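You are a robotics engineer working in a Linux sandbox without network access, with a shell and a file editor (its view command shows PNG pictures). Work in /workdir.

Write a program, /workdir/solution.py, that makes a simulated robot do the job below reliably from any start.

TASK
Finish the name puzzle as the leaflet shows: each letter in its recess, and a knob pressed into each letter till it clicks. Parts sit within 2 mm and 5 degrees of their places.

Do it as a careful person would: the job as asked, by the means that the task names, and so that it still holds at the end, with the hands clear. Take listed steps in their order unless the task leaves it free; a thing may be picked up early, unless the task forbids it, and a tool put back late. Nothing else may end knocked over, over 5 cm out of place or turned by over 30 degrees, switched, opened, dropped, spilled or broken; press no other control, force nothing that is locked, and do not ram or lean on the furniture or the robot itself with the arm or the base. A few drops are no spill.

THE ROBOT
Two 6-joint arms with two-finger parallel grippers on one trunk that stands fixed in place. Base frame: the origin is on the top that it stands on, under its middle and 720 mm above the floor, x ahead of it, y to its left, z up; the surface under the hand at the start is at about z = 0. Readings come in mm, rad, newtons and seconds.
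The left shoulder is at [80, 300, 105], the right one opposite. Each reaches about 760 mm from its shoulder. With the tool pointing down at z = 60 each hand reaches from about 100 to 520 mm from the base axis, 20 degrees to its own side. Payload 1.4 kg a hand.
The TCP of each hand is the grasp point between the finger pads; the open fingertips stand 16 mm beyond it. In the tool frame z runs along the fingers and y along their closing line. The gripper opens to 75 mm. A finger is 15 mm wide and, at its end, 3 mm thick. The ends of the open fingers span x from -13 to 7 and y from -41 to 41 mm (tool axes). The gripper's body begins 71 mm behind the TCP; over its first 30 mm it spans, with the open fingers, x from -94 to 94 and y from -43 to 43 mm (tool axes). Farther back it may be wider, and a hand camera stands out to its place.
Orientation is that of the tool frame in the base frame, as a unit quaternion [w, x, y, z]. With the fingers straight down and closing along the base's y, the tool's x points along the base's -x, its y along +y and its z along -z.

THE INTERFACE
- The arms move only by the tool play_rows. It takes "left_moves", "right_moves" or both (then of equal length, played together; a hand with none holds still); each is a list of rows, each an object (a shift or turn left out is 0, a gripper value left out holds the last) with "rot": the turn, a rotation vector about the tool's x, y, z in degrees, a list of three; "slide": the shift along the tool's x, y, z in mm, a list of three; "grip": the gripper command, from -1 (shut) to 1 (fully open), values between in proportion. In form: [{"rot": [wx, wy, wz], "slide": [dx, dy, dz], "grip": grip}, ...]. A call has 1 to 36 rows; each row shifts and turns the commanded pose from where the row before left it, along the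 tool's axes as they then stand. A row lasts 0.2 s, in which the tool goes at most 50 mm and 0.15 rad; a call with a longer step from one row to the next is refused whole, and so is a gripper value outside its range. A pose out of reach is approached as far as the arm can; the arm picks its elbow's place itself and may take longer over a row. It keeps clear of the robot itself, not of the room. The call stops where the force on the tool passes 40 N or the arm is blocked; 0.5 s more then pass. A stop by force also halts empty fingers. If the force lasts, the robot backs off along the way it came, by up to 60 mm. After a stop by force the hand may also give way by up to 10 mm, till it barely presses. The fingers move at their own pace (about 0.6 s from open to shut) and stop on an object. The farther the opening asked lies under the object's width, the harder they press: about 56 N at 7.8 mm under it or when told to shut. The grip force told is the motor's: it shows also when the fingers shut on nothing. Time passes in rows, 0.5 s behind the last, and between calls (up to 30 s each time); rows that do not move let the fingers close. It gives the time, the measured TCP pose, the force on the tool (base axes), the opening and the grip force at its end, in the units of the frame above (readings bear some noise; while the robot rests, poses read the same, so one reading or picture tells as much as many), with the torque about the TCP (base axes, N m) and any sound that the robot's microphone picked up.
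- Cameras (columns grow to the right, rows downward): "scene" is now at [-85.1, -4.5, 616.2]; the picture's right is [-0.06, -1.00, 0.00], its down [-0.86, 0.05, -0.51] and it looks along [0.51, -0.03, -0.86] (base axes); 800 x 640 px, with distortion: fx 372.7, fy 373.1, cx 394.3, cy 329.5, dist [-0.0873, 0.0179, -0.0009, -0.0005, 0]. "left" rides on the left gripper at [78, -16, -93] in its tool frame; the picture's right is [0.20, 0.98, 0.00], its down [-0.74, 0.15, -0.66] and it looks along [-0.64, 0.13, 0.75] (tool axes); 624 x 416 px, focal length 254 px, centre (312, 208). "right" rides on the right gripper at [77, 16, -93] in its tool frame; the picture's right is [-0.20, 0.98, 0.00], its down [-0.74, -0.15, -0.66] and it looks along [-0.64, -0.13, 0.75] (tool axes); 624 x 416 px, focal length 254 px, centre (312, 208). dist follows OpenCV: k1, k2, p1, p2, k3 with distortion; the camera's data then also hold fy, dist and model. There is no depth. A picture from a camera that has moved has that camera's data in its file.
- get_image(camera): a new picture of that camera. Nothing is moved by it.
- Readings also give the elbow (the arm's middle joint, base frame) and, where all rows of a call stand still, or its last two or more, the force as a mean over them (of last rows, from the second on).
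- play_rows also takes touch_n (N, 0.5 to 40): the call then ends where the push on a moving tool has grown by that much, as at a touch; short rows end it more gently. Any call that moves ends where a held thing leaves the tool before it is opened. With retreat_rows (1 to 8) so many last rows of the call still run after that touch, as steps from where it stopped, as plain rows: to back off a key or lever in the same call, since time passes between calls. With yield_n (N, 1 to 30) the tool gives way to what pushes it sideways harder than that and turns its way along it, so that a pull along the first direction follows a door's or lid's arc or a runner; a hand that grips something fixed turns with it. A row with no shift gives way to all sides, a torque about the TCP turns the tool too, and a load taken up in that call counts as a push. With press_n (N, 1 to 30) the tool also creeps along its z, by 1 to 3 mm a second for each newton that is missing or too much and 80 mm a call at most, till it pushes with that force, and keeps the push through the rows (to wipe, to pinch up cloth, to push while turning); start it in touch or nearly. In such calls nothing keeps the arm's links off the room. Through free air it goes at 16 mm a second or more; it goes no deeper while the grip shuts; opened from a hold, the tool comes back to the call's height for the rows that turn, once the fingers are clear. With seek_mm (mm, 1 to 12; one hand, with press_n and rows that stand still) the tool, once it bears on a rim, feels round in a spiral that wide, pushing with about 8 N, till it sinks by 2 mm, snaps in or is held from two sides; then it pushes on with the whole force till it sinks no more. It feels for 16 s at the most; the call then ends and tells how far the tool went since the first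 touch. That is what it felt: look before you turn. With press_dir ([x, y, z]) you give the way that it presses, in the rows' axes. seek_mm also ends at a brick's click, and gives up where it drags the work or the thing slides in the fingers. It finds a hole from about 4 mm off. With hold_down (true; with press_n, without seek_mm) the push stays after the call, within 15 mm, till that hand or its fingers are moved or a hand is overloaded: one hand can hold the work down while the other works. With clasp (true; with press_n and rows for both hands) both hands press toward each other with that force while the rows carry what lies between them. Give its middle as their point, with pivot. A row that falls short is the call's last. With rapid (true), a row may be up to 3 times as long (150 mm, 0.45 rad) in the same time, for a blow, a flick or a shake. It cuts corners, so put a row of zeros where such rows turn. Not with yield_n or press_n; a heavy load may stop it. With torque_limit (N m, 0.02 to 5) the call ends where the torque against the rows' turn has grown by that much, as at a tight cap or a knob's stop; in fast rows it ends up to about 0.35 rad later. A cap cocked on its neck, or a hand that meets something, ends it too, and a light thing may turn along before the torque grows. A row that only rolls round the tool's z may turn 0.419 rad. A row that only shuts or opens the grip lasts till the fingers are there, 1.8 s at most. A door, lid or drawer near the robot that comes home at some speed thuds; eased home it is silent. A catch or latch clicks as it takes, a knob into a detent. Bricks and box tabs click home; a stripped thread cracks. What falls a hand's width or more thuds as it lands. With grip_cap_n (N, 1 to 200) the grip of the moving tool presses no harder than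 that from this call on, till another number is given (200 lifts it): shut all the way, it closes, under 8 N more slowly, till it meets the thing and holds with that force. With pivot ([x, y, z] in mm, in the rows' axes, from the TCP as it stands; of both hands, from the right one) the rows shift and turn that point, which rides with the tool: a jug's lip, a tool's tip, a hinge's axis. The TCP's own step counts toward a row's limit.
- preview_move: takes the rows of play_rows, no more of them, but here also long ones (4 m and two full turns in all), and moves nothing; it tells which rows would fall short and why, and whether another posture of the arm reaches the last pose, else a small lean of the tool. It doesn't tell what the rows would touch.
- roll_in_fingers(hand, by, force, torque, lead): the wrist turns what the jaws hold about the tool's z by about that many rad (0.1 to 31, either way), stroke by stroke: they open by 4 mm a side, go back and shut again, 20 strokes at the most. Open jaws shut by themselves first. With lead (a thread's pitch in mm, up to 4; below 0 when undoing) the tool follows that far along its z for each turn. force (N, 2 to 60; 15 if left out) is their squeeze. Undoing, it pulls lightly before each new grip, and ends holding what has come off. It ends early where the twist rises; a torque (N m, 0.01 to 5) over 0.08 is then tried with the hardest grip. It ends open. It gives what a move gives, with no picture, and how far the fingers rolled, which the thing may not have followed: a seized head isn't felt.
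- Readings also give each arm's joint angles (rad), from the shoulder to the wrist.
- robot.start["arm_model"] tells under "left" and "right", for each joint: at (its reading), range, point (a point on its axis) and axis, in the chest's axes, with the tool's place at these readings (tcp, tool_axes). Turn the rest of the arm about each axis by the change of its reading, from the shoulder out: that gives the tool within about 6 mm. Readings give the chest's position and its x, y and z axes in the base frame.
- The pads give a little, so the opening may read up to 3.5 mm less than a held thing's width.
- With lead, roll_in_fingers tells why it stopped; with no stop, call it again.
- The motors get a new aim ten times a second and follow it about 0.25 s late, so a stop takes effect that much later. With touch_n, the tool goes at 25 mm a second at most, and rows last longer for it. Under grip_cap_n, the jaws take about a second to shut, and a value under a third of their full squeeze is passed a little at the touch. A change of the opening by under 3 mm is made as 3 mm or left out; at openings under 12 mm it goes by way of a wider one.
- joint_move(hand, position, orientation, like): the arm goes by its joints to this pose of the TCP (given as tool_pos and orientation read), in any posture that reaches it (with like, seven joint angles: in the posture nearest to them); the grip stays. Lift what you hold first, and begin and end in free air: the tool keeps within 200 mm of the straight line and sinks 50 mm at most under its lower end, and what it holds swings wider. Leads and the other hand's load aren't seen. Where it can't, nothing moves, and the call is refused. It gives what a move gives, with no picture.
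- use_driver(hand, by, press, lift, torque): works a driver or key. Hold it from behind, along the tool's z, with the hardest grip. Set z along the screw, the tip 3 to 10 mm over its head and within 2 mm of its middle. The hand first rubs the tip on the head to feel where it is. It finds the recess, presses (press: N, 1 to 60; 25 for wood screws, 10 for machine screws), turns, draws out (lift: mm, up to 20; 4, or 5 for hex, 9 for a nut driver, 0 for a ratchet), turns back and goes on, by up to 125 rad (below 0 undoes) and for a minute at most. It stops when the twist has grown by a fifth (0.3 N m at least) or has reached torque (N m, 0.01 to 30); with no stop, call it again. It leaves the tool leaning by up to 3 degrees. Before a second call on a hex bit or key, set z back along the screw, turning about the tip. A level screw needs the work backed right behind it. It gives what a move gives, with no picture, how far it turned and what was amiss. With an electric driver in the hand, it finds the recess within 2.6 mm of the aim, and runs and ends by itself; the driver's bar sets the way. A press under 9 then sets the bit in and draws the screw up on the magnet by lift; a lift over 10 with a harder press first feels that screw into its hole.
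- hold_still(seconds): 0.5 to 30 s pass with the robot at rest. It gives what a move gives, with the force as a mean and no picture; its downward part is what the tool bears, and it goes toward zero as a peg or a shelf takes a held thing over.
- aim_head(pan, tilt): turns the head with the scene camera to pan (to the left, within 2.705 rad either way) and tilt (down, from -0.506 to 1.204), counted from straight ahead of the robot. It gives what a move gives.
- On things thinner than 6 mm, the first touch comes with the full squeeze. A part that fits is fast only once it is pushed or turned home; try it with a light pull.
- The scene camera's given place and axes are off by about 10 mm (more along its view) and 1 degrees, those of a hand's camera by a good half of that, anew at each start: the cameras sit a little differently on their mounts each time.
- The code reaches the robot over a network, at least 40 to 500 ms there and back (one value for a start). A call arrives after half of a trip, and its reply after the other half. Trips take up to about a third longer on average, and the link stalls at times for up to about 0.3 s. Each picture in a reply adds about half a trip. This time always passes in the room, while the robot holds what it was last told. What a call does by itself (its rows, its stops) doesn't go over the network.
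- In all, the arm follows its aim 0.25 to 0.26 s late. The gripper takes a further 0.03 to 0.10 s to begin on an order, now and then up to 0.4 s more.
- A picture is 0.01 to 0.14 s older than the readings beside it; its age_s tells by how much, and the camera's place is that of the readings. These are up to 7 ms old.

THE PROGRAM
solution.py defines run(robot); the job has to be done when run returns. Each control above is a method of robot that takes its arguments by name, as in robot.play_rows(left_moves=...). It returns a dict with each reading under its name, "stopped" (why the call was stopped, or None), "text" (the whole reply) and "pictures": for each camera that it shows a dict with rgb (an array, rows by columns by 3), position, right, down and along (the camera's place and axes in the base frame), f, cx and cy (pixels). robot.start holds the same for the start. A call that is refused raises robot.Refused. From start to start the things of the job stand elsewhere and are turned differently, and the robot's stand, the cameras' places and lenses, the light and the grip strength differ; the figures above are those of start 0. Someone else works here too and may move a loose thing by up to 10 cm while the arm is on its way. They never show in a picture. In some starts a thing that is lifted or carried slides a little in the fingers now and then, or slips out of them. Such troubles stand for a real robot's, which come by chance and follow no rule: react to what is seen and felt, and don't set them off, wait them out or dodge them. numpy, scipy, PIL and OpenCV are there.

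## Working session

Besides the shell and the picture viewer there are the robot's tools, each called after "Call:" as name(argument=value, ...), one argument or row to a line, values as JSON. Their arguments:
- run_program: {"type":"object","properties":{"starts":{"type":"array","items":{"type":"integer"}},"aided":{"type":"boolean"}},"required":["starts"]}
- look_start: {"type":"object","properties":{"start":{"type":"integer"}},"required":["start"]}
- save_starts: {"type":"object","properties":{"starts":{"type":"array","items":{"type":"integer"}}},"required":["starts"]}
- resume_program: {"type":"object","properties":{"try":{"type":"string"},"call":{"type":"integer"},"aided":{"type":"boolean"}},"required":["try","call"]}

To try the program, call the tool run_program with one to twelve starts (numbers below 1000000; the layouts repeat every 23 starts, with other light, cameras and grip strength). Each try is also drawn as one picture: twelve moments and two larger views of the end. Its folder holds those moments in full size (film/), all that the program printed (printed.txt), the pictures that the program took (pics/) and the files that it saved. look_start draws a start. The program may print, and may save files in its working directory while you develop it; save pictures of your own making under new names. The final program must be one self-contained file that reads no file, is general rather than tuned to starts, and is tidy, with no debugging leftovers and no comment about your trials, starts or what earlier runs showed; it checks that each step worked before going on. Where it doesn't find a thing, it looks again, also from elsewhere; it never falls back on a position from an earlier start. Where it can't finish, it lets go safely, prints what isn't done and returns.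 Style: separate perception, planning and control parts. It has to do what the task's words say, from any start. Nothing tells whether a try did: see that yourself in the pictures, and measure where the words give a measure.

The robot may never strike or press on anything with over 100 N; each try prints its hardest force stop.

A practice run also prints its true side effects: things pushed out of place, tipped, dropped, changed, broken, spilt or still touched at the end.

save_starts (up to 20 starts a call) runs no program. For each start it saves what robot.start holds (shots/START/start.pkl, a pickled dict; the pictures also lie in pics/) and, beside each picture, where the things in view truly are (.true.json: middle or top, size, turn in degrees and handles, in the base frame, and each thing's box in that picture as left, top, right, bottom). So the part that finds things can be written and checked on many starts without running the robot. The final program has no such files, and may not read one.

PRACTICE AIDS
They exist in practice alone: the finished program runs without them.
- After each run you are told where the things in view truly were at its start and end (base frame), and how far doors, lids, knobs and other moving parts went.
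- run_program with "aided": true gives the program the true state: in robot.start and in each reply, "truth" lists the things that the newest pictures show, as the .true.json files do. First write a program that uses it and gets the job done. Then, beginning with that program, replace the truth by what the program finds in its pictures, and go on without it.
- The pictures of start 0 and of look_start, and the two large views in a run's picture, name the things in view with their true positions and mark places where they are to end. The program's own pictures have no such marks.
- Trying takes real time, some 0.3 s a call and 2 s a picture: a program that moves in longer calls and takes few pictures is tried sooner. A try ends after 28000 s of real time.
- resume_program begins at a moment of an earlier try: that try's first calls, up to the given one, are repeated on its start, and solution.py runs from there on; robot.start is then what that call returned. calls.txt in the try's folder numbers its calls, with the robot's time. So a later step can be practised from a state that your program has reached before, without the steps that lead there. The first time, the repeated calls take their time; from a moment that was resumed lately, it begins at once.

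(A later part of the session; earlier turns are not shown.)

View /workdir/runs/021_start0/film.png

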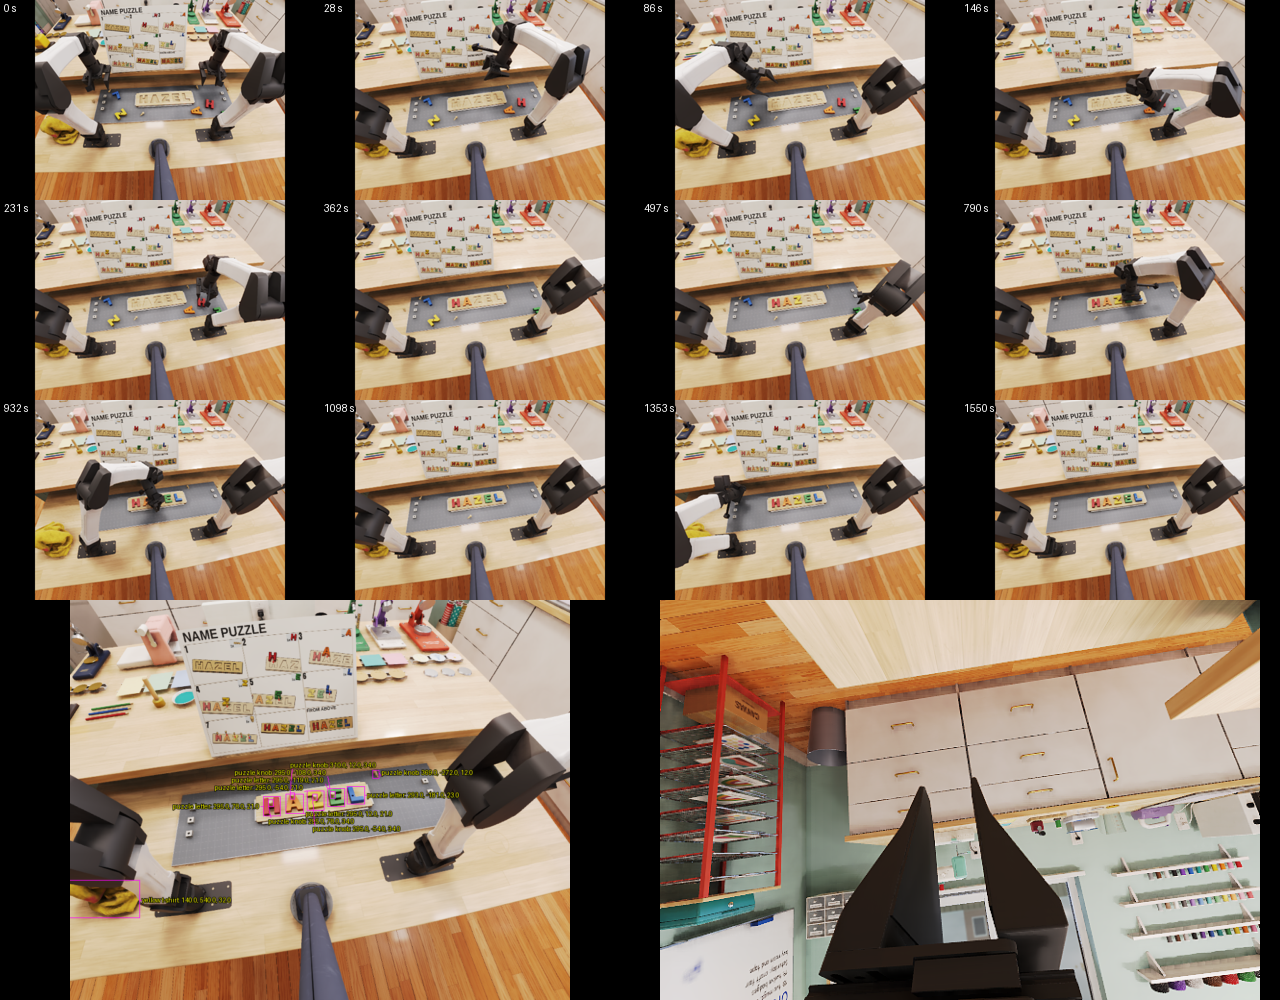

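```bash
cd /workdir && cat dev/src/40_parts.py dev/src/45_knobs.py; cat dev/h1.py dev/dump.py
```

```text
# ======================================================================================
# Perception: letters
# ======================================================================================


def letter_outline(name, eye, with_foot):
    """Edge points of a letter for an eye in its frame, and which of them border on other things."""
    outline = OUTLINES[name]
    points, along, normals = along_sides(outline, 2.0, 1.5)
    steepness = ((eye[:2] - points) * normals).sum(1) / (eye[2] - LETTER_THICKNESS)

    def passes_by(z):
        beside = at_height(points + 1.5 * normals, z)
        shares = (np.linspace(0, LETTER_THICKNESS, 5) - z) / (eye[2] - z)
        return np.all([depth_in(outline, beside + share * (eye - beside)) < -0.5 for share in shares], axis=0)
    far = (steepness <= 0) & passes_by(LETTER_THICKNESS)
    near = (steepness > 0) & passes_by(0.0) & with_foot
    inner = ~far & (np.abs(steepness) > 0.2)
    index = np.r_[np.flatnonzero(far), np.flatnonzero(near), np.flatnonzero(inner)]
    heights = np.repeat([LETTER_THICKNESS, 0.0, LETTER_THICKNESS], [far.sum(), near.sum(), inner.sum()])
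    on_outline = np.arange(len(index)) < far.sum() + near.sum()
    return at_height(points[index], heights), at_height(along[index], 0), at_height(normals[index], 0), on_outline


def fit_letter(view, name, pose, reaches, prior, with_foot=True, expected=None):
    """Fit a letter to the border of its colour and, once close, to the edges of its top."""
    colour = blurred(view.colour(name), 0.8)

    def measure(pose, reach):
        points, along, outward, on_outline = letter_outline(name, carry(invert(pose), view.eye), with_foot)
        keep = view.sees(carry(pose, points)) & (on_outline | (reach < 4))
        pixels, normals = view.edge_normals(pose, points[keep], along[keep], outward[keep])
        contrast = length(slopes(view.smooth, pixels, normals, reach))
        fading = np.sqrt(np.maximum(-slopes(colour, pixels, normals, reach), 0))
        offsets, peaks = strongest(contrast * np.where(on_outline[keep, None], 2 * fading, 1))
        found = (peaks > 4) & (lookup(colour, pixels + (offsets[:, None] - 2.5) * normals) > 0.25)
        return Edges(points[keep], normals, offsets, found, on_outline[keep])
    return fit_pose(view, pose, measure, reaches, prior, expected)


def letter_template(name, angle, sweep, cell, half):
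    """A letter seen in its top's plane, where its foot seems swept aside: 1 on it, -1 beside it."""
    top = carry(turn(Z, angle), at_height(OUTLINES[name], 0))[:, :2]
    body = np.zeros((2 * half + 1,) * 2, np.uint8)
    for share in np.linspace(0, 1, 6):
        fill(body, (top + share * sweep) / cell + half)
    return ((2.0 * body - cv2.dilate(body, np.ones((11, 11)))) / body.sum()).astype(np.float32)


def find_letter(view, name, workplace, near, radius):
    """The best fit of a letter that lies within a radius of a place, or None."""
    cell, half, window = 1.5, 38, 50
    frame = shift(at_height(near, BOARD_TOP + LETTER_THICKNESS))
    colour, seen = view.flattened(view.colour(name), frame, (radius + window * cell,) * 2, cell)
    evidence = ((2 * colour - 1) * seen).astype(np.float32)
    heaps = (cv2.blur(colour * seen, (27, 27)) - cv2.blur(colour * seen, (91, 91)))[window:-window, window:-window]
    trials = []
    for _ in range(4):
        _, height, _, (column, row) = cv2.minMaxLoc(heaps)
        cv2.circle(heaps, (column, row), 22, 0.0, -1)
        spot = place(frame) + [column * cell - radius, row * cell - radius, 0]
        if height < 0.12 or not workplace.in_work_area(spot):
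            continue
        patch = evidence[row:row + 2 * window + 1, column:column + 2 * window + 1]
        sweep = (view.eye - spot)[:2] * LETTER_THICKNESS / (view.eye[2] - BOARD_TOP)
        for angle in np.arange(0, 360, 8) * DEG:
            scores = cv2.matchTemplate(patch, letter_template(name, angle, sweep, cell, half), cv2.TM_CCORR)
            _, score, _, corner = cv2.minMaxLoc(scores)
            top = spot + at_height((np.array(corner) + half - window) * cell, 0)
            top += (view.eye - top) * (workplace.floor(top) - BOARD_TOP) / (view.eye - top)[2]
            trials.append((score, shift(top - LETTER_THICKNESS * Z) @ turn(Z, angle)))
    fits = []
    for score, pose in sorted(trials, key=lambda trial: -trial[0])[:4]:
        if score > 0.25:
            reach = np.clip(round(5 * view.scale(place(pose))), 3, 9)
            fits.append(fit_letter(view, name, pose, (reach, reach, 4, 3, 2, 2), trust((20, 20, 4), (0.1, 0.1, 0.3))))
    fits = [fit for fit in fits if fit.support > 0.55 and fit.count >= 45]
    return max(fits, key=lambda fit: fit.count * fit.support, default=None)


def height_in_recess(view, name, base):
    """How far a letter's highest corner stands over its place in the recess; inf if it isn't seen there."""
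    seat = seat_pose(base, name)
    fit = fit_letter(view, name, seat, (6, 4, 3, 2, 2), trust(3, 0.05), with_foot=False)
    corners = at_height(OUTLINES[name], LETTER_THICKNESS)
    misses = carry(fit.pose, corners) - carry(seat, corners)
    trace("   recess", name, fit.support, fit.count, D(invert(seat) @ fit.pose), misses[:, 2].max(), length(misses[:, :2]).max())  #DEV
    return misses[:, 2].max() if fit.support > 0.6 and fit.count >= 35 and length(misses[:, :2]).max() < 4.5 else np.inf


def find_held_letter(view, name, tool, expected):
    """The pose in the tool's frame of a letter between the fingers, which may have slid; or None."""
    fits = []
    for reaches, turns in (((7, 5, 3, 2, 2), (0.015, 0.06, 0.015)), ((14, 10, 7, 5, 3, 2, 2), (0.08, 0.25, 0.1))):
        prior = trust_moved(trust((reaches[0] / 2, 0.6, reaches[0] / 3), turns), expected)
        fits.append(fit_letter(view, name, tool @ expected, reaches, prior))
        trace("      held", fits[-1].support, fits[-1].count, D(expected @ invert(tool @ expected) @ fits[-1].pose @ invert(expected)))  #DEV
    fit = fits[int(fits[1].count > 1.15 * fits[0].count)]
    return invert(tool) @ fit.pose if fit.support > 0.4 and fit.count >= 25 else None


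def find_clutter(view, workplace):
    """Outlines of brightly coloured heaps on the table that are too big for a letter."""
    saturation = cv2.cvtColor(view.smooth / 255, cv2.COLOR_RGB2HSV)[..., 1]
    frame = workplace.base @ shift([0, -110, 12])
    flat, seen = view.flattened(saturation, frame, (760, 190), 2.0)
    vivid = cv2.morphologyEx(((flat > 0.62) & seen).astype(np.uint8), cv2.MORPH_OPEN, np.ones((11, 11)))
    outlines = cv2.findContours(vivid, cv2.RETR_EXTERNAL, cv2.CHAIN_APPROX_SIMPLE)[0]
    return [carry(frame, at_height(hull(outline) * 2 - [760, 190], 0))[:, :2]
            for outline in outlines if cv2.contourArea(outline) * 4 > 6000]


# ======================================================================================
# Perception: knobs
# ======================================================================================


def knob_surface():
    """Rows (z, radius, slant of the normal) along a knob's profile, its rims included."""
    steps = np.diff(KNOB_PROFILE, axis=0)
    slants = np.arctan2(-steps[:, 1], steps[:, 0])
    rows = [(*(corner + share * step), slant) for corner, step, slant in zip(KNOB_PROFILE, steps, slants)
            for share in np.arange(0.2, length(step), 0.4) / length(step)]
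    rims = zip(KNOB_PROFILE, np.r_[-np.pi / 2, slants], np.r_[slants, np.pi / 2])
    return np.array(rows + [(*corner, slant) for corner, first, last in rims for slant in np.arange(first, last, 0.02)])


KNOB_SURFACE = knob_surface()


def knob_outline(eye):
    """Points, directions and normals of a knob's outline for an eye in its frame."""
    z, radius, slant = np.tile(KNOB_SURFACE, (2, 1)).T
    cosine = (radius - np.tan(slant) * (eye[2] - z)) / max(length(eye[:2]), 1e-6)
    around = np.arctan2(eye[1], eye[0]) + np.repeat([-1, 1], len(z) // 2) * np.arccos(np.clip(cosine, -1, 1))
    outward = np.c_[np.cos(around), np.sin(around)]
    points = at_height(outward * radius[:, None], z)[np.abs(cosine) < 1]
    normals = at_height(outward * np.cos(slant)[:, None], np.sin(slant))[np.abs(cosine) < 1]
    spaced = np.unique(np.round(points / 1.3) @ [1, 100, 10000], return_index=True)[1]
    points, normals = points[spaced], normals[spaced]
    sights = unit(eye - points)
    ray = (points + 0.4 * normals)[:, None] + np.arange(-24, 25, 1.5)[:, None] * sights[:, None]
    free = np.all(length(ray[..., :2]) > np.interp(ray[..., 2], *KNOB_PROFILE.T, left=0, right=0), axis=1)
    return points[free], np.cross(normals, sights)[free], normals[free]


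def opponents(image):
    """A picture's brightness, and how much each pixel is warm and is green."""
    return np.log(image + 25) @ np.array([(1 / 3, 1.5, -0.75), (1 / 3, 0, 1.5), (1 / 3, -1.5, -0.75)], np.float32)


def edge_field(image, floor):
    """The directions of edges, doubled, as vectors whose length is near 1 on a clear edge."""
    down, right = np.gradient(image, axis=(0, 1))
    energy = (down ** 2 + right ** 2).sum(2)
    doubled = np.dstack([(right ** 2 - down ** 2).sum(2), (2 * right * down).sum(2)])
    return (doubled / (0.6 * energy + 0.4 * blurred(energy, 2) + floor ** 2)[..., None]).astype(np.float32)


def sharp_edges(view):
    """The field of sharp edges, less the even grain of the wood."""
    channels = opponents(view.rgb)
    field = edge_field(blurred(channels, 0.8) - blurred(channels, 3), 0.02) * (view.hidden == 0)[..., None]
    return field - blurred(field, 8)


def doubled(normals):
    return np.c_[normals[:, 0] ** 2 - normals[:, 1] ** 2, 2 * normals.prod(1)]


def match_knob(view, field, poses, radius):
    """The best score of some knob poses, each slid within a radius, with that pose and its slide in pixels."""
    middle = carry(poses[0], KNOB_MIDDLE)
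    reach, half = (int(size * view.scale(middle)) + 1 for size in (radius, 26))
    centre = np.round(view.pixels(middle)).astype(int)
    patch = cv2.warpAffine(field, np.c_[np.eye(2), reach + half - centre], (2 * (reach + half) + 1,) * 2)
    matches = []
    for pose in poses:
        pixels, normals = view.edge_normals(pose, *knob_outline(carry(invert(pose), view.eye)))
        columns, rows = np.clip(np.round(pixels).astype(int) - centre + half, 0, 2 * half).T
        template = np.zeros((2 * half + 1, 2 * half + 1, 2), np.float32)
        np.add.at(template, (rows, columns), doubled(normals))
        _, total, _, corner = cv2.minMaxLoc(cv2.matchTemplate(patch, template, cv2.TM_CCORR))
        matches.append((total - 0.22 * len(pixels), total / len(pixels), pose, np.array(corner) - reach))
    return max(matches, key=lambda match: match[0])[1:]


def fit_knob(view, pose, reaches, prior, expected=None):
    """Fit a knob to the edges around it."""
    def measure(pose, reach):
        points, along, outward = knob_outline(carry(invert(pose), view.eye))
        keep = view.sees(carry(pose, points))
        pixels, normals = view.edge_normals(pose, points[keep], along[keep], outward[keep])
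        across = slopes(view.smooth, pixels, normals, reach)
        offsets, peaks = strongest(np.hypot(length(across), 2 * (across[..., 0] - across[..., 2])))
        return Edges(points[keep], normals, offsets, peaks > 4, np.ones(keep.sum()))
    return fit_pose(view, pose, measure, reaches, prior, expected)


def knob_agreement(view, field, pose):
    """The points of a knob's outline that are in sight, and how well the picture's edges follow each."""
    points, along, outward = knob_outline(carry(invert(pose), view.eye))
    pixels, normals = view.edge_normals(pose, points, along, outward)
    agreement = np.max([(lookup(field, pixels + step * normals) * doubled(normals)).sum(1) for step in (-0.6, 0, 0.6)], axis=0)
    return points[view.shows(pixels)], np.minimum(agreement, 1)[view.shows(pixels)]


def knob_likeness(view, field, pose):
    """How clearly a knob shows at a pose: it has edges on all sides and the colour of wood."""
    points, agreement = knob_agreement(view, field, pose)
    sideways = points @ np.cross(Z, carry(invert(pose), view.eye)) > 0
    quarters = 2 * (points[:, 2] > KNOB_MIDDLE[2] - 2) + sideways
    scores = np.sort([agreement[quarters == quarter].sum() / max((quarters == quarter).sum(), 4) for quarter in range(4)])
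    red, green, blue = np.percentile(lookup(view.smooth, view.pixels(carry(pose, np.outer(np.arange(-3, 19), Z)))), 30, axis=0)
    wooden = red > 40 and 0.25 < blue / red < 0.93 and 0.2 < (green - blue) / (red - blue) < 0.95
    return (scores.mean() + scores[:2].mean()) / 2 * wooden


def knob_spots(view, workplace, near, radius):
    """Places within a radius where edges of many directions lie close together, the likeliest first."""
    frame = shift(at_height(near, BOARD_TOP + 4))
    flat, seen = view.flattened(view.smooth, frame, (radius, radius))
    field = edge_field(blurred(opponents(flat), 1.2), 0.02) * cv2.erode(seen.astype(np.uint8), np.ones((5, 5)))[..., None]
    corners = blurred(length(field), 8) - length(blurred(field, 8))
    rows, columns = np.nonzero((corners == cv2.dilate(corners, np.ones((25, 25)))) & (corners > 0.05) & seen)
    spots = place(frame) + at_height(np.c_[columns, rows][np.argsort(-corners[rows, columns])] - radius, 0)
    steep = view.eye[2] - spots[:, 2] > 0.5 * length(view.eye - spots)
    return spots[steep & workplace.in_work_area(spots)]


def settled(view, pose, workplace):
    """A lying knob's pose, moved along the lines of sight till it rests on the floor, where that is even."""
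    ends = carry(pose, np.outer([0, KNOB_SHOULDER], Z))
    floors = np.r_[workplace.floor(ends, -2), workplace.floor(ends, 2)]
    if np.ptp(floors) > 0:
        return pose
    head, shoulder = view.on_plane(view.pixels(ends), floors[0] + HEAD_RADIUS - [0, KNOB_SHOULDER * np.sin(KNOB_DROOP)])
    return lying_knob(head, np.arctan2(*(shoulder - head)[1::-1]))


def find_standing_knob(view, field, mouth):
    """The knob that stands in a hole; its clarity is low if there is none."""
    pose = standing_knob(mouth)
    if not view.sees(carry(pose, Knob.shell)).all():
        return Knob(pose, 0.0)
    slide = match_knob(view, field, pose[None], 5)[2]
    ends = view.on_plane(view.pixels(place(pose)) + np.array([0 * slide, slide]), pose[2, 3])
    fit = fit_knob(view, shift(ends[1] - ends[0]) @ pose, (2, 2), trust((3, 3, 0.7), 0.01))
    return Knob(fit.pose, knob_likeness(view, field, fit.pose))


def find_knobs(view, workplace, near, radius, on_base=False):
    """The loose knobs that stand in the stands, or lie within a radius of a place."""
    field, found = sharp_edges(view), []
    standing = [find_standing_knob(view, field, mouth) for mouth in workplace.stands]
    if any(knob.clarity for knob in standing): trace("   stands", np.array([knob.clarity for knob in standing]))  #DEV
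    kept = [knob for knob in standing if knob.clarity > 0.5]
    for knob in kept:
        view.hide_solid(carry(knob.pose, knob.shell))
    view.hide_things(workplace, base_too=not on_base)
    field = sharp_edges(view)
    for spot in knob_spots(view, workplace, near, radius)[:40 if on_base else 16]:
        middle = view.on_plane(view.pixels(spot), workplace.floor(spot) + HEAD_RADIUS - 0.8)
        score, pose, slide = match_knob(view, field, lying_knob(middle, np.arange(0, 360, 12) * DEG) @ shift(-KNOB_MIDDLE), 17)
        if score > 0.3:
            ends = view.on_plane(view.pixels(middle) + np.array([0 * slide, slide]), middle[2])
            fit = fit_knob(view, shift(ends[1] - ends[0]) @ pose, (3, 2, 2), trust((3, 5, 5), (0.3, 0.15, 0.01)))
            found.append(Knob(settled(view, fit.pose, workplace), knob_likeness(view, field, fit.pose)))
    for knob in sorted(found, key=lambda knob: -knob.clarity):
        if knob.clarity > 0.39 and all(length(knob.middle - other.middle) > 14 for other in kept):
            kept.append(knob)
    return kept


def find_knob_again(view, expected):
    """The pose of a knob that is still within some mm of where it was, at the same height; or None."""
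    field = sharp_edges(view)
    slide = match_knob(view, field, expected[None], 5)[2]
    ends = view.on_plane(view.pixels(place(expected)) + np.array([0 * slide, slide]), expected[2, 3])
    prior = trust_moved(trust((3, 3, 0.3), (0.03, 0.03, 0.1)), shift(-place(expected)) @ expected) + trust(100, (1, 1, 0.01))
    fit = fit_knob(view, shift(ends[1] - ends[0]) @ expected, (3, 2, 2), prior)
    agreement = knob_agreement(view, field, fit.pose)[1]
    trace("      again", agreement.mean(), len(agreement), fit.support)  #DEV
    return fit.pose if len(agreement) >= 20 and agreement.mean() > 0.36 else None


def find_held_knob(view, tool, expected):
    """The pose in the tool's frame of a knob between the fingers, however it has swung; or None."""
    field, head = sharp_edges(view), shift(place(expected) * [1, 0, 1])
    found = []
    for swings, radius, bonus in ((np.array([swing_of(expected)]), 1.5, 2), (np.arange(-12, 113, 4) * DEG, 4, 0)):
        _, pose, slide = match_knob(view, field, tool @ head @ turn(Y, swings), radius)
        slid = shift(view.pose[:3, :2] @ slide / view.scale(place(pose))) @ pose
        prior = trust_moved(trust((1.8, 0.7, 0.8), 1), turn(Y, swing_of(invert(tool) @ pose))) + trust(100, (0.08, 0.2, 0.01))
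        fit = fit_knob(view, slid, (2, 2, 2), prior, pose)
        agreement = knob_agreement(view, field, fit.pose)[1]
        trace("      held", agreement.mean(), len(agreement), fit.support, place(invert(tool) @ fit.pose), swing_of(invert(tool) @ fit.pose) / DEG)  #DEV
        found.append(((agreement - 0.3).sum() + bonus, agreement.mean(), invert(tool) @ fit.pose))
    _, clearness, held = max(found, key=lambda option: option[0])
    return held if clearness > 0.35 else None


import sys; sys.path.insert(0,'/workdir/dev')
from lib import *
from PIL import Image, ImageDraw
def tile(l, poses, S=8, h=36, cols=((0,255,0),(255,0,255),(0,160,255)), centre=None):
    v=View(l['picture'], l['pose']); c=np.round(v.pixels(carry(l['tool'],[2,0,18]) if centre is None else centre)).astype(int)
    im=Image.fromarray(l['picture']['rgb']).crop((c[0]-h,c[1]-h,c[0]+h,c[1]+h)).resize((2*h*S,2*h*S),Image.BICUBIC); d=ImageDraw.Draw(im)
    for p,col in zip(poses,cols):
        px=v.pixels(carry(p,knob_outline(carry(invert(p),v.eye))[0]))
        for x,y in (px-c+h+0.5)*S: d.ellipse((x-1.5,y-1.5,x+1.5,y+1.5),fill=col)
    return im
def sheet(ts, cols, out='/workdir/dev/m1.png'):
    w,h=ts[0].size; M=Image.new('RGB',(w*cols,h*((len(ts)+cols-1)//cols)))
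    for i,t in enumerate(ts): M.paste(t,(i%cols*w,i//cols*h))
    M.save(out)
if __name__=='__main__':
    L=pickle.load(open(sys.argv[1]+'/log.pkl','rb'))['views']
    sheet([tile(L[i],[L[i]['knob']] if 'knob' in L[i] else [],6) for i in map(int,sys.argv[2:])],4)
import pickle,sys,os
from PIL import Image
for d in sys.argv[1:]:
    L=pickle.load(open(d+'/log.pkl','rb'))['views']; os.makedirs(d+'/v',exist_ok=True)
    for i,l in enumerate(L): Image.fromarray(l['picture']['rgb']).save(f"{d}/v/{i:03d}.png")
    print(len(L))
```

```bash
cd /workdir && grep -v "      lower\|      guide\|      press" runs/021_start0/trace.txt | cut -c1-150 | sed -n '231,460p'; python dev/dump.py runs/021_start0; cat dev/mont.py; cd runs/021_start0/v; python /workdir/dev/mont.py /workdir/dev/m1.png 3 0.75 042.png 044.png 048.png 050.png 052.png 056.png 064.png 065.png 066.png 027.png 029.png 073.png
```

```text
[76]    expected [3.38 0.   9.54] 83.25
[77]       held 0.89 50 0.96 [ 4.1   0.05 10.18] 86.18
[77]       held 0.89 51 0.94 [ 4.05  0.09 10.26] 85.81
[77]    held knob [ 4.1   0.05 10.18] 86.18 -1.56 11.50
[77]    pivot [-20.  -52.   -8.5] 46.00
[78]       held 0.82 52 0.85 [ 3.95  0.12 10.63] 90.44
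[78]       held 0.81 52 0.87 [ 3.91  0.13 10.66] 90.09
[78]    held knob [ 3.95  0.12 10.63] 90.44 -1.69 11.50
[79]       held 0.78 42 0.90 [ 2.81  0.03 10.72] 3.70
[79]       held 0.78 42 0.90 [ 2.83 -0.02 10.7 ] 3.58
[79]    held knob [ 2.81  0.03 10.72] 3.70 -1.53 11.50
[80]       held 0.75 39 0.95 [ 2.47 -0.26 10.91] 3.85
[80]       held 0.75 40 0.95 [ 2.48 -0.29 10.9 ] 3.85
[80]    held knob [ 2.47 -0.26 10.91] 3.85 -0.04 11.50
[80]    letter [ 0.43 -1.4  -0.78 -0.08  0.2   0.01] 0.98 108
[81]       held 0.63 48 0.66 [ 2.87 -0.06 11.13] 9.60
[81]       held 0.57 47 0.62 [ 2.99 -0.15 11.09] 9.36
[81]    held knob [ 2.87 -0.06 11.13] 9.60 -1.58 11.50
[81]    letter [ 0.72 -2.07 -0.53 -0.06  0.08 -0.2 ] 0.93 98
[81]    left 8.32
[82]       held 0.52 48 0.67 [ 3.   -0.08 11.14] 16.67
[82]       held 0.68 40 0.93 [ 2.62 -0.07 11.32] 3.89
[82]    held knob [ 2.62 -0.07 11.32] 3.89 -0.54 11.50
[82]    letter [-0.09 -1.5  -0.82 -0.07  0.1  -0.16] 0.93 100
[82]    touching [ 0.87 -3.45  0.6 ] [ 0.98 -3.86  0.  ]
[83]       held 0.64 38 0.97 [ 2.1   0.13 12.  ] 4.80
[83]       held 0.64 38 0.97 [ 2.1   0.13 12.  ] 4.79
[83]    held knob [ 2.1   0.13 12.  ] 4.80 -1.17 11.50
[83]    letter [ 0.57 -2.27 -0.79 -0.09  0.16 -0.14] 0.91 97
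[83]    left 0.77
[83] HEARD snap
[84]    snaps 1 standing 0.80
[84] checkpoint 626
[84] ===== do_knob A 1023.80
[85]    knob 0.83 [315.71 401.62   5.65] [-0.89 -0.44 -0.12] 0
[85]    move left True 6.54 7.00 107.00 [-23.3  -0. ] [ 4.45  0.   10.11]
[86]       again 0.62 82 0.76
[86]    hover [ 0.19  0.29 -1.86  0.37  1.37  0.  ]
[86]    touch 2.15 5.00
[86]    grip 11.80 13.00
[86]    expected [6.86 0.   8.93] 107.33
[87]       held 0.74 46 0.85 [ 6.87 -0.23  9.45] 109.30
[87]       held 0.73 47 0.87 [ 6.89 -0.21  9.44] 109.37
[87]    held knob [ 6.87 -0.23  9.45] 109.30 -0.21 11.50
[87] SETBACK there is no place to swing the knob
[87]    laid 0.26 [207.88   2.03  24.24]
[87] checkpoint 661
[87] ===== do_knob A 1079.70
[88]    knob 0.76 [205.19   6.26  11.65] [-0.51  0.85 -0.12] 0
[88]    move right True 3.14 7.00 75.00 [ 7.97 -0.  ] [ 0.09  0.   10.12]
[89]       again 0.82 85 0.93
[89]    hover [-0.01 -1.48  0.57  0.23 -0.54  0.  ]
[89]    touch 1.22 5.00
[89]    grip 12.00 13.00
[89]    expected [-1.19  0.   10.01] 74.22
[90]       held 0.86 51 0.88 [-0.97 -0.27 10.34] 77.17
[90]       held 0.85 48 0.90 [-1.01 -0.29 10.42] 77.42
[90]    held knob [-0.97 -0.27 10.34] 77.17 -0.08 11.80
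[90]    pivot [181.    0.   -8.5] 53.00
[91]       held 0.89 53 0.96 [-1.17 -0.21 10.56] 74.68
[91]       held 0.89 52 0.98 [-1.22 -0.22 10.6 ] 74.38
[91]    held knob [-1.17 -0.21 10.56] 74.68 -0.68 11.80
[92]       held 0.82 40 0.88 [-2.3   0.24 10.71] 6.42
[92]       held 0.82 40 0.86 [-2.27  0.26 10.7 ] 6.34
[92]    held knob [-2.3   0.24 10.71] 6.42 -0.44 11.80
[93]       held 0.69 39 0.87 [-2.45 -0.03 10.88] 6.49
[93]       held 0.73 41 0.85 [-2.38  0.04 10.92] 6.05
[93]    held knob [-2.38  0.04 10.92] 6.05 0.13 11.80
[93]    letter [ 0.27 -0.21 -0.03 -0.05 -0.02  0.13] 0.98 89
[94]       held 0.73 42 0.57 [-2.85  0.07 11.15] 11.84
[94]       held 0.74 42 0.61 [-2.79  0.22 11.14] 11.49
[94]    held knob [-2.85  0.07 11.15] 11.84 0.94 11.80
[94]    letter [-0.01 -0.31 -0.25 -0.04  0.2   0.05] 0.93 74
[94]    left 1.65
[94] HEARD snap
[95]    snaps 1 standing 0.62
[95] checkpoint 745
[95] ===== do_knob Z 1189.40
[96]    stands [0.   0.   0.   0.14 0.  ]
[96]    knob 0.80 [ 361.49 -479.78    5.65] [ 0.99  0.02 -0.12] 0
[96]    move right True 5.75 7.00 -43.34 [-35.03  17.71] [ 6.09 -0.   14.84]
[97]       again 0.76 48 0.83
[97]    hover [-0.36 -2.6   2.61  0.5   0.98  0.  ]
[97]    touch 12.43 5.00
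[97] SETBACK something is in the way of the fingers
[97] checkpoint 759
[97] ===== do_knob Z 1224.40
[98]    stands [0.  0.  0.  0.  0.2]
[98]    knob 0.81 [ 361.44 -480.24    5.65] [ 0.99  0.02 -0.12] 0
[98]    move right True 6.38 7.00 -38.83 [-35.03  17.71] [ 6.09  0.   14.84]
[99]       again 0.46 55 0.53
[99]    hover [ 0.07 -0.82  0.04 -0.   -1.34  0.01]
[99]    touch 1.86 5.00
[99]    grip 11.50 13.00
[99]    expected [ 9.69  0.   10.74] -38.34
[100]       held 0.87 27 0.89 [ 8.22  0.92 10.95] -38.95
[100]       held 0.73 29 0.62 [ 7.07 -0.84 10.43] -20.38
[100]    held knob [ 8.22  0.92 10.95] -38.95 -2.76 11.50
[100]    pivot [ 80.  -52.   -8.5] 46.00
[101]       held 0.76 28 0.75 [ 7.52  0.94 10.74] -45.63
[101]       held 0.71 23 0.67 [ 7.5   0.16 11.15] -19.60
[101]    held knob [ 7.52  0.94 10.74] -45.63 -0.94 11.50
[102]       held 0.51 60 0.64 [ 9.27  0.33 11.42] 13.90
[102]       held 0.51 58 0.59 [ 9.27  0.36 11.36] 15.66
[102]    held knob [ 9.27  0.33 11.42] 13.90 0.22 11.50
[103]       held 0.69 58 0.88 [ 8.81  0.46 11.85] 14.65
[103]       held 0.69 58 0.88 [ 8.81  0.46 11.85] 14.66
[103]    held knob [ 8.81  0.46 11.85] 14.65 -0.78 11.50
[103]    letter [-1.22  0.12 -0.18 -0.09  0.15  0.5 ] 0.97 115
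[104]       held 0.63 58 0.90 [ 8.42  0.46 12.35] 15.42
[104]       held 0.55 67 0.67 [ 8.29  0.45 12.25] 28.64
[104]    held knob [ 8.42  0.46 12.35] 15.42 -1.22 11.50
[104]    letter [-0.12  0.63 -0.48 -0.11  0.14  0.59] 0.98 105
[104]    left 2.54
[104] HEARD snap
[105]    snaps 1 standing 0.66
[105] checkpoint 844
[105] ===== do_knob E 1324.20
[106]    stands [0.   0.   0.17 0.   0.  ]
[106]    knob 0.90 [387.56 302.76  11.65] [ 0.94 -0.31 -0.12] 0
[106]    move left False 13.38 3.50 -37.59 [-33.38  24.21] [ 5.86 -0.   15.43]
[107]       again 0.67 46 0.72
[107]    hover [-0.77 -1.68  5.16 -0.96 -1.48 -0.02]
[107]    touch 1.58 5.00
[107]    grip 8.20 13.00
[107]    expected [ 9.24  0.   10.91] -36.96
[108]       held 0.63 29 0.82 [11.26  0.19 10.95] -43.72
[108]       held 0.76 32 0.79 [13.85  0.42 11.05] -25.99
[108]    held knob [13.85  0.42 11.05] -25.99 4.20 8.20
[108]    laid -3.43 [204.35   5.92  37.08]
[108] checkpoint 881
[108] ===== do_knob E 1387.20
[109]    knob 0.84 [197.83   7.19  11.65] [ 0.51 -0.85 -0.12] 0
[109]    move right True 2.18 7.00 67.00 [15.79 -0.  ] [-1.01  0.   10.33]
[110]       again 0.86 80 0.91
[110]    hover [ 0.04  1.22 -0.09 -0.47  0.37 -0.  ]
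[110]    touch 2.13 5.00
[110]    grip 11.50 13.00
[110]    expected [ 0.1   0.   10.34] 67.37
[111]       held 0.85 56 0.89 [ 0.58 -0.13 10.82] 68.57
[111]       held 0.88 52 0.91 [ 0.64 -0.12 10.78] 69.49
[111]    held knob [ 0.58 -0.13 10.82] 68.57 -0.28 11.50
[111]    pivot [181.    0.   -8.5] 46.00
[112]       held 0.92 56 0.96 [ 0.43 -0.15 11.27] 68.78
[112]       held 0.91 58 0.96 [ 0.44 -0.15 11.27] 68.62
[112]    held knob [ 0.43 -0.15 11.27] 68.78 0.08 11.50
[113]       held 0.87 40 0.93 [ 0.06  0.13 11.59] 6.72
[113]       held 0.87 40 0.93 [ 0.06  0.13 11.59] 6.72
[113]    held knob [ 0.06  0.13 11.59] 6.72 -0.45 11.50
[114]       held 0.63 41 0.72 [-0.25  0.03 11.86] 8.09
[114]       held 0.61 40 0.75 [-0.2  -0.01 11.89] 7.75
[114]    held knob [-0.25  0.03 11.86] 8.09 -0.13 11.50
[114]    letter [-0.93 -0.31 -0.16  0.01 -0.26  0.53] 0.93 110
[115]       held 0.81 41 0.88 [-0.29  0.09 11.97] 6.80
[115]       held 0.81 41 0.90 [-0.29  0.08 11.99] 6.77
[115]    held knob [-0.29  0.09 11.97] 6.80 -0.61 11.50
[115]    letter [-0.13  0.47 -0.27 -0.05 -0.24  0.45] 0.93 104
[115]    left 1.31
[115] HEARD snap
[116]    snaps 1 standing 0.56
[116] checkpoint 978
[117]    standing H 0.90
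[117]    standing A 0.56
[117]    standing Z 0.58
[117]    standing E 0.00
[117]    recess H 0.99 90 [-0.17 -1.79 -0.68 -0.25 -0.05 -0.12] -0.54 1.79
[117]    recess A 0.94 59 [-0.48 -1.44 -1.8   0.03  0.15 -0.24] -1.75 1.65
[117]    recess Z 1.00 78 [-1.74 -1.81 -0.51 -1.28  0.42 -0.76] 0.27 2.66
[117]    recess E 0.83 45 [ 0.15 -1.99 -1.75 -0.83  0.02 -0.84] -1.34 2.16
117
import sys
from PIL import Image, ImageDraw
# usage: mont.py out cols scale files...
out,cols,sc=sys.argv[1],int(sys.argv[2]),float(sys.argv[3])
ims=[]
for f in sys.argv[4:]:
    box=None
    if ':' in f:
        f,b=f.split(':'); box=tuple(int(x) for x in b.split(','))
    im=Image.open(f).convert('RGB')
    if box: im=im.crop(box)
    im=im.resize((int(im.width*sc),int(im.height*sc)),Image.BICUBIC)
    ImageDraw.Draw(im).text((3,3),f.split('/')[-1],fill=(0,255,255))
    ims.append(im)
w=max(i.width for i in ims);h=max(i.height for i in ims)
W=Image.new('RGB',(w*cols,h*((len(ims)+cols-1)//cols)))
for i,im in enumerate(ims): W.paste(im,((i%cols)*w,(i//cols)*h))
W.save(out)
```

```bash
cd /workdir && cat dev/src/30_perception.py
```

```text
# ======================================================================================
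# Perception: pictures, and fitting a model's edges to them
# ======================================================================================


def blurred(image, sigma):
    return cv2.GaussianBlur(image, (0, 0), sigma)


def fill(image, polygon, value=1):
    """Paint a polygon whose corners need not be whole pixels."""
    cv2.fillPoly(image, [np.round(np.clip(polygon, -9999, 9999) * 16).astype(np.int32)], value, shift=4)


def lookup(image, pixels):
    """The picture's values between its pixels."""
    if image.ndim == 3:
        return np.stack([lookup(image[..., channel], pixels) for channel in range(image.shape[2])], axis=-1)
    return map_coordinates(image, [pixels[..., 1], pixels[..., 0]], order=1, mode="nearest")


def stated_pose(picture):
    """The camera's pose as its picture states it."""
    pose = shift(picture["position"])
    pose[:3, :3] = Rotation.from_matrix(np.c_[picture["right"], picture["down"], picture["along"]]).as_matrix()
    return pose


class Lens:
    """Turns points of a camera's frame into pixels, and knows which pixels are hidden."""

    def __init__(self, picture):
        self.focal = np.array([picture["f"], picture.get("fy", picture["f"])])
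        self.centre = np.array([picture["cx"], picture["cy"]], float)
        self.distortion = np.array(picture.get("dist", np.zeros(5)), float)
        self.hidden = np.zeros(picture["rgb"].shape[:2], np.uint8)

    def project(self, points):
        x, y = np.moveaxis(points[..., :2] / np.maximum(points[..., 2:], 1.0), -1, 0)
        if self.distortion.any():
            k1, k2, p1, p2, k3 = self.distortion
            square = np.minimum(x * x + y * y, 2.5)
            gain = 1 + square * (k1 + square * (k2 + square * k3))
            x, y = (x * gain + 2 * p1 * x * y + p2 * (square + 2 * x * x),
                    y * gain + 2 * p2 * x * y + p1 * (square + 2 * y * y))
        return np.stack([x, y], axis=-1) * self.focal + self.centre

    def shows(self, pixels, border=4):
        size = np.array(self.hidden.shape[::-1])
        whole = np.clip(np.round(pixels), 0, size - 1).astype(int)
        inside = np.all((pixels >= border) & (pixels < size - border), axis=-1)
        return inside & (self.hidden[whole[..., 1], whole[..., 0]] == 0)

    def hide(self, points, margin=3):
        """Mark what a convex thing covers, given by points in the camera's frame."""
        covered = np.zeros_like(self.hidden)
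        fill(covered, hull(self.project(points)))
        self.hidden |= cv2.dilate(covered, cv2.getStructuringElement(cv2.MORPH_ELLIPSE, (2 * margin + 1,) * 2))

    def hide_hand(self, mount, opening, margin=3):
        """Mark what the fingers and the gripper's body cover."""
        outer, pad = FINGER_OUTER_EDGE, FINGER_PAD_EDGE
        root = np.array([(7.6, 28, -62), (7.6, 2, -62), (-80, 2, -62)])
        pieces = [finger_points(np.vstack(piece), side, opening) for side in (-1, 1)
                  for piece in ((outer[:2], pad), (outer[1:], pad[2:], [(7, 0.8, -11)], root))]
        pieces.append(np.array([(x, y, z) for x in (7.6, -80) for y in (-60, 60) for z in (-61, -90)]))
        self.hidden[:] = 0
        for piece in pieces:
            self.hide(carry(invert(mount), piece), margin)


class View(Lens):
    """A picture with the pose of its camera."""

    def __init__(self, picture, pose):
        super().__init__(picture)
        self.rgb = picture["rgb"].astype(np.float32)
        self.smooth = blurred(self.rgb, 0.7)
        self.move_to(pose)

    def move_to(self, pose):
        self.pose, self.eye = pose, place(pose)

    def pixels(self, points):
        return self.project(carry(invert(self.pose), points))

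    def sees(self, points):
        return self.shows(self.pixels(points))

    def hide_solid(self, points):
        """Mark what a convex thing covers."""
        local = carry(invert(self.pose), points)
        if local[:, 2].min() > 10:
            self.hide(local)

    def hide_knobs(self, workplace):
        """Mark the knobs that stand in letters."""
        for letter in workplace.letters.values():
            if letter.has_knob and letter.pose is not None:
                self.hide_solid(carry(standing_knob(letter.mouth), Knob.shell))

    def hide_things(self, workplace, base_too=True):
        """Mark what is no loose knob: letters, stands, the arms' feet, clutter and, unless told not to, the base."""
        self.hide_knobs(workplace)
        for letter in workplace.letters.values():
            if letter.pose is not None and (base_too or not letter.seated):
                self.hide_solid(carry(letter.pose, letter.shell))
        outlines = [workplace.on_table(stand + STAND_OUTLINE) for stand in STAND_PLACES]
        outlines += [arm_foot(hand)[:2] + FOOT_PLATE for hand in HANDS] + workplace.clutter
        if base_too:
            outlines += [workplace.on_table(rectangle(u, u + 45, -48, 48)) for u in np.linspace(-177, 132, 8)]
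        for outline in outlines:
            self.hide_solid(np.vstack([at_height(outline, BOARD_TOP), at_height(outline, STOP_TOP)]))

    def scale(self, point):
        """Pixels for each mm at a point."""
        return self.focal[0] / max(carry(invert(self.pose), point)[2], 1.0)

    def on_plane(self, pixels, z):
        """Where the rays of pixels meet a level plane; for a lens without distortion."""
        rays = at_height((pixels - self.centre) / self.focal, 1.0) @ self.pose[:3, :3].T
        return self.eye + rays * ((z - self.eye[2]) / np.minimum(rays[..., 2], -1e-6))[..., None]

    def flattened(self, image, frame, half_size, cell=1.0):
        """An image redrawn in the xy plane of a frame, and where it is to be seen."""
        xs, ys = (np.arange(-half, half + cell / 2, cell) for half in half_size)
        pixels = self.pixels(carry(frame, at_height(np.dstack(np.meshgrid(xs, ys)), 0))).astype(np.float32)
        return cv2.remap(image, pixels, None, cv2.INTER_LINEAR, borderMode=cv2.BORDER_REPLICATE), self.shows(pixels)

    def colour(self, name):
        """How much each pixel has the colour of a letter, from 0 to 1."""
        low, high, faint, full = COLOURS[name]
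        hue, saturation, value = cv2.split(cv2.cvtColor(self.smooth / 255, cv2.COLOR_RGB2HSV))
        off_hue = np.abs((hue - (low + high) / 2 + 180) % 360 - 180) - (high - low) / 2
        if name == "A":  # it has the hue of wood, and has to be richer than the wood in this picture
            saturation = saturation * value ** 0.3
            wood = saturation[(hue > 15) & (hue < 55) & (saturation > 0.1) & (value > 0.4)]
            saturation = saturation - np.clip(np.median(wood) if wood.size else 0, 0.25, 0.45)
        return (np.clip(0.5 - off_hue / 6, 0, 1) * np.clip((saturation - faint) / (full - faint), 0, 1)
                * np.clip((value - 0.08) / 0.08, 0, 1))

    def edge_normals(self, pose, points, along, outward):
        """Pixels of edge points, and the edges' normals there on their outward side."""
        pixels = self.pixels(carry(pose, points))
        normals = unit(self.pixels(carry(pose, points + 0.1 * along)) - pixels)[:, ::-1] * [1, -1]
        towards = self.pixels(carry(pose, points + 0.1 * outward)) - pixels
        return pixels, normals * np.sign((normals * towards).sum(1))[:, None]


def slopes(image, pixels, normals, reach):
    """The image's slope across edges, at steps of half a pixel within a reach of them."""
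    steps = np.arange(-reach, reach + 0.1, 0.5)
    line = pixels[:, None] + steps[:, None] * normals[:, None]
    sideways = (normals[:, ::-1] * [1, -1])[:, None] * 0.8
    return np.gradient(sum(lookup(image, line + k * sideways) for k in (-1, 0, 1)) / 3, 0.5, axis=1)


def strongest(response):
    """Offsets and heights of the peaks in rows of responses that were taken by slopes()."""
    rows = np.arange(len(response))
    best = np.clip(response.argmax(1), 1, response.shape[1] - 2)
    before, peak, after = (response[rows, best + k] for k in (-1, 0, 1))
    fraction = np.clip(0.5 * (before - after) / np.minimum(before - 2 * peak + after, -1e-9), -1, 1)
    return (best + fraction - (response.shape[1] - 1) / 2) / 2, peak


@dataclass
class Edges:
    """Model points, and how far along its normal the picture's edge lies from each."""
    points: np.ndarray
    normals: np.ndarray
    offsets: np.ndarray
    found: np.ndarray
    on_outline: np.ndarray


@dataclass
class Fit:
    """A fitted pose; support is the share of the edge points in sight that agree with it."""
    pose: np.ndarray
    information: np.ndarray
    support: float
    count: int


def trust(shifts, turns):
    """The information matrix of a pose that is known within so many mm and rad."""
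    return np.diag(1 / np.r_[np.broadcast_to(shifts, 3), np.broadcast_to(turns, 3)] ** 2)


def trust_moved(information, relative):
    """A frame's information matrix, for a frame that stands at a pose relative to it."""
    rotation, adjoint = relative[:3, :3], np.zeros((6, 6))
    adjoint[:3, :3] = adjoint[3:, 3:] = rotation
    adjoint[:3, 3:] = np.cross(np.eye(3), place(relative)) @ rotation
    return adjoint.T @ information @ adjoint


def fit_pose(view, pose, measure, reaches, prior, expected=None):
    """Move a pose until the model's edges lie on the picture's, searching ever closer.

    measure(pose, reach) gives the Edges.  The prior holds the pose near the expected one.
    Blur makes outlines look wider or narrower; that is fitted along with the pose.
    """
    expected = pose if expected is None else expected
    weights_of_prior = np.zeros((7, 7))
    weights_of_prior[:6, :6], weights_of_prior[6, 6] = prior, 1 / 0.3 ** 2
    for reach in reaches:
        edges = measure(pose, reach)
        if edges.found.sum() < 8:
            return Fit(pose, np.zeros((6, 6)), 0.0, 0)
        pixels = view.pixels(carry(pose, edges.points))
        moved = [view.pixels(carry(pose @ twist(step), edges.points)) for step in 1e-4 * np.eye(6)]
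        jacobian = np.c_[((np.array(moved) - pixels) * edges.normals).sum(2).T / 1e-4, edges.on_outline]
        drift = np.r_[untwist(invert(expected) @ pose), 0]
        errors, noise = edges.offsets, max(0.7, reach / 3)
        for _ in range(5):
            weights = edges.found / (1 + (errors / max(0.4, reach / 4)) ** 2) / noise ** 2
            information = jacobian.T @ (jacobian * weights[:, None])
            step = np.linalg.solve(information + weights_of_prior,
                                   jacobian.T @ (weights * edges.offsets) - weights_of_prior @ drift)
            errors = edges.offsets - jacobian @ step
        pose = pose @ twist(step[:6])
    agree = edges.found & (np.abs(errors) < 0.8)
    return Fit(pose, information[:6, :6], agree.mean(), int(agree.sum()))


# ======================================================================================
# Perception: the fingers and the base, and the calibration that they give
# ======================================================================================


def finger_edges(opening):
    """Points on the open fingers' outlines, with the edges' directions and outward sides."""
    outer, pad = FINGER_OUTER_EDGE, FINGER_PAD_EDGE
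    end = (outer[0] + pad[0]) / 2
    pieces = [(outer[0], outer[1], np.linspace(0.08, 0.92, 10), Y), (outer[1], outer[2], np.linspace(0.08, 0.85, 10), Y),
              (pad[1], pad[2], np.linspace(0.05, 0.6, 10), -Y), (pad[0], pad[1], (0.35, 0.65), -Y),
              (end - Y / 2, end + Y / 2, (0.3, 0.5, 0.7), Z)]
    rows = np.array([(a + share * (b - a), unit(b - a), outward) for a, b, shares, outward in pieces for share in shares])
    return [np.vstack([finger_points(rows[:, k], side, opening * (k == 0)) for side in (-1, 1)]) for k in range(3)]


def find_mount(pictures, stated_mount, opening):
    """The camera's pose on the tool, from the outlines of the open fingers."""
    view = View(pictures[0], np.eye(4))
    brightness = np.mean([blurred(picture["rgb"].max(2).astype(np.float32), 0.8) for picture in pictures], axis=0)
    soft = np.log(blurred(brightness, 1.5) + 15)
    gradient = np.dstack(np.gradient(soft)[::-1])
    points, along, outward = finger_edges(opening)
    tool = invert(stated_mount)
    normals = view.edge_normals(tool, points, along, outward)[1]
    across = np.arange(-16, 17, 1.5)
    trials = shift(list(itertools.product(across, across, np.arange(-24, 25, 4)))) @ tool
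    scores = np.clip((lookup(gradient, view.project(carry(trials, points))) * normals).sum(2), -0.12, 0.12).sum(1)

    def measure(pose, reach):
        pixels, normals = view.edge_normals(pose, points, along, outward)
        offsets, peaks = strongest(slopes(brightness, pixels, normals, reach))
        return Edges(points, normals, offsets, peaks > 3, np.zeros(len(points)))
    fit = fit_pose(view, trials[scores.argmax()], measure, (5, 3, 2, 2), trust(20, 0.008))
    return invert(fit.pose) if fit.support > 0.6 else None


def find_base_roughly(view):
    """The base in a wide view: a bright strip with the darker board all round it."""
    brightness = np.log(view.smooth[..., 0] + 20)
    template = np.full((70, 200), -1.0, np.float32)
    template[12:58, 12:188] = 1
    template -= template.mean()
    best = (0.45, None)
    for angle in np.arange(-24, 25, 3) * DEG:
        frame = shift([280, 0, BASE_TOP]) @ turn(Z, angle - np.pi / 2)
        flat, seen = view.flattened(brightness, frame, (700, 200), 2.0)
        flat[~seen] = np.median(flat[seen])
        _, score, _, corner = cv2.minMaxLoc(cv2.matchTemplate(flat, template, cv2.TM_CCOEFF_NORMED))
        if score > best[0]:
            best = (score, frame @ shift([2 * corner[0] + 199 - 700, 2 * corner[1] + 69 - 200, 0]))
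    return best[1]


def recess_walls(names, eye):
    """Tops, feet and directions of the recesses' walls that an eye sees, in the base's frame."""
    rows = []
    for name in names:
        rim = grown(OUTLINES[name], RECESS_RIM) + [RECESS_PLACES[name], 0]
        points, along, normals = along_sides(rim, 2.0, 3.0)
        feet = at_height(points - RECESS_CHAMFER * normals, -RECESS_DEPTH)
        facing = ((eye[:2] - points) * normals).sum(1) < -0.05 * eye[2]
        free = depth_in(rim, feet + (eye - feet) * RECESS_DEPTH / (eye[2] + RECESS_DEPTH)) > 0.9
        rows.append(np.stack([at_height(points, 0), feet, at_height(along, 0)])[:, facing & free])
    return np.concatenate(rows, axis=1)


def fit_base(view, base, names, reaches, prior, expected=None):
    """Fit the base to the dark walls of its empty recesses."""
    def measure(pose, reach):
        tops, feet, along = recess_walls(names, carry(invert(pose), view.eye))
        shown = view.sees(carry(pose, tops)) & view.sees(carry(pose, feet))
        tops, feet, along = tops[shown], feet[shown], along[shown]
        middles = (tops + feet) / 2
        pixels, normals = view.edge_normals(pose, middles, along, feet - tops)
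        half = np.maximum(((view.pixels(carry(pose, feet)) - pixels) * normals).sum(1), 1)[:, None] * normals
        blue = view.smooth[..., 2]
        offsets, peaks = strongest(slopes(blue, pixels + half, normals, reach) - slopes(blue, pixels - half, normals, reach))
        return Edges(middles, normals, offsets, peaks > 10, np.zeros(len(middles)))
    return fit_pose(view, base, measure, reaches, prior, expected)


def find_base(view, guess):
    """The empty base in a hand camera's view, from a guess that may be some centimetres off."""
    flat, seen = view.flattened(np.log(view.rgb[..., 2] + 20), guess, (240, 110))
    lines = blurred(np.minimum(cv2.morphologyEx(flat, cv2.MORPH_BLACKHAT, np.ones((9, 9))), 0.8) * seen, 2).astype(np.float32)
    tops, feet, _ = recess_walls(NAME, carry(invert(guess), view.eye))
    best = (-1.0, guess)
    for angle, size in itertools.product(np.arange(-9, 9.1, 1.5) * DEG, (0.92, 0.96, 1.0, 1.04, 1.08)):
        cells = np.round(carry(turn(Z, angle), (tops + feet) / 2)[:, :2] * size + [180, 60]).astype(int)
        template = np.zeros((121, 361), np.float32)
        template[np.clip(cells[:, 1], 0, 120), np.clip(cells[:, 0], 0, 360)] = 1
        _, score, _, corner = cv2.minMaxLoc(cv2.matchTemplate(lines, template, cv2.TM_CCORR))
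        if score > best[0]:
            pose = guess @ shift([corner[0] - 60, corner[1] - 50, 0]) @ turn(Z, angle)
            pose[:3, 3] = view.eye + (place(pose) - view.eye) / size
            best = (score, pose)
    return fit_base(view, best[1], NAME, (12, 8, 5, 3, 2, 2), trust(60, 0.2))


def scene_correction(view, base, rough_base):
    """What to apply to the scene camera's stated pose, so that it sees the base where it is."""
    prior = trust_moved(trust(10, 0.02), invert(view.pose) @ base)
    fit = fit_base(view, rough_base, NAME, (4, 3, 2, 2), prior, base)
    return base @ invert(fit.pose if fit.support > 0.6 else rough_base)


class Calibration:
    """Fits both arms' chains, together with the base's pose, to sightings of the base."""
    SPREAD = np.r_[Chain.SPREAD.ravel(), Chain.SPREAD.ravel(), 15.0, 15.0, 0.04]

    def __init__(self, chains, rough_base):
        self.chains = chains
        self.base = self.rough_base = rough_base
        self.scaled = np.zeros(len(self.SPREAD))
        self.sightings = {chain: [] for chain in chains}

    def add(self, chain, readings, trend, tool_on_base, information):
        """Note where a tool stood in the base's frame at these joint readings."""
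        covariance = 2 * invert(information + trust(100, 1)) + invert(trust(0.45, 0.0018))
        self.sightings[chain].append((readings, trend, tool_on_base, np.linalg.cholesky(invert(covariance)).T))

    def residuals(self, scaled):
        *terms, x, y, angle = scaled * self.SPREAD
        self.base = self.rough_base @ shift([x, y, 0]) @ turn(Z, angle)
        errors = [scaled]
        for chain, own in zip(self.chains, np.reshape(terms, (2, -1, 6))):
            chain.set_terms(Chain.USUAL + own)
            if self.sightings[chain]:
                readings, trends, tools, weights = map(np.array, zip(*self.sightings[chain]))
                model = chain.tool(readings + chain.error(readings, trends))
                errors.append((weights @ untwist(invert(self.base @ tools) @ model)[..., None]).ravel())
        return np.concatenate(errors)

    def solve(self):
        self.scaled = least_squares(self.residuals, self.scaled, loss="soft_l1", f_scale=2.5, ftol=1e-4).x
        self.residuals(self.scaled)
```

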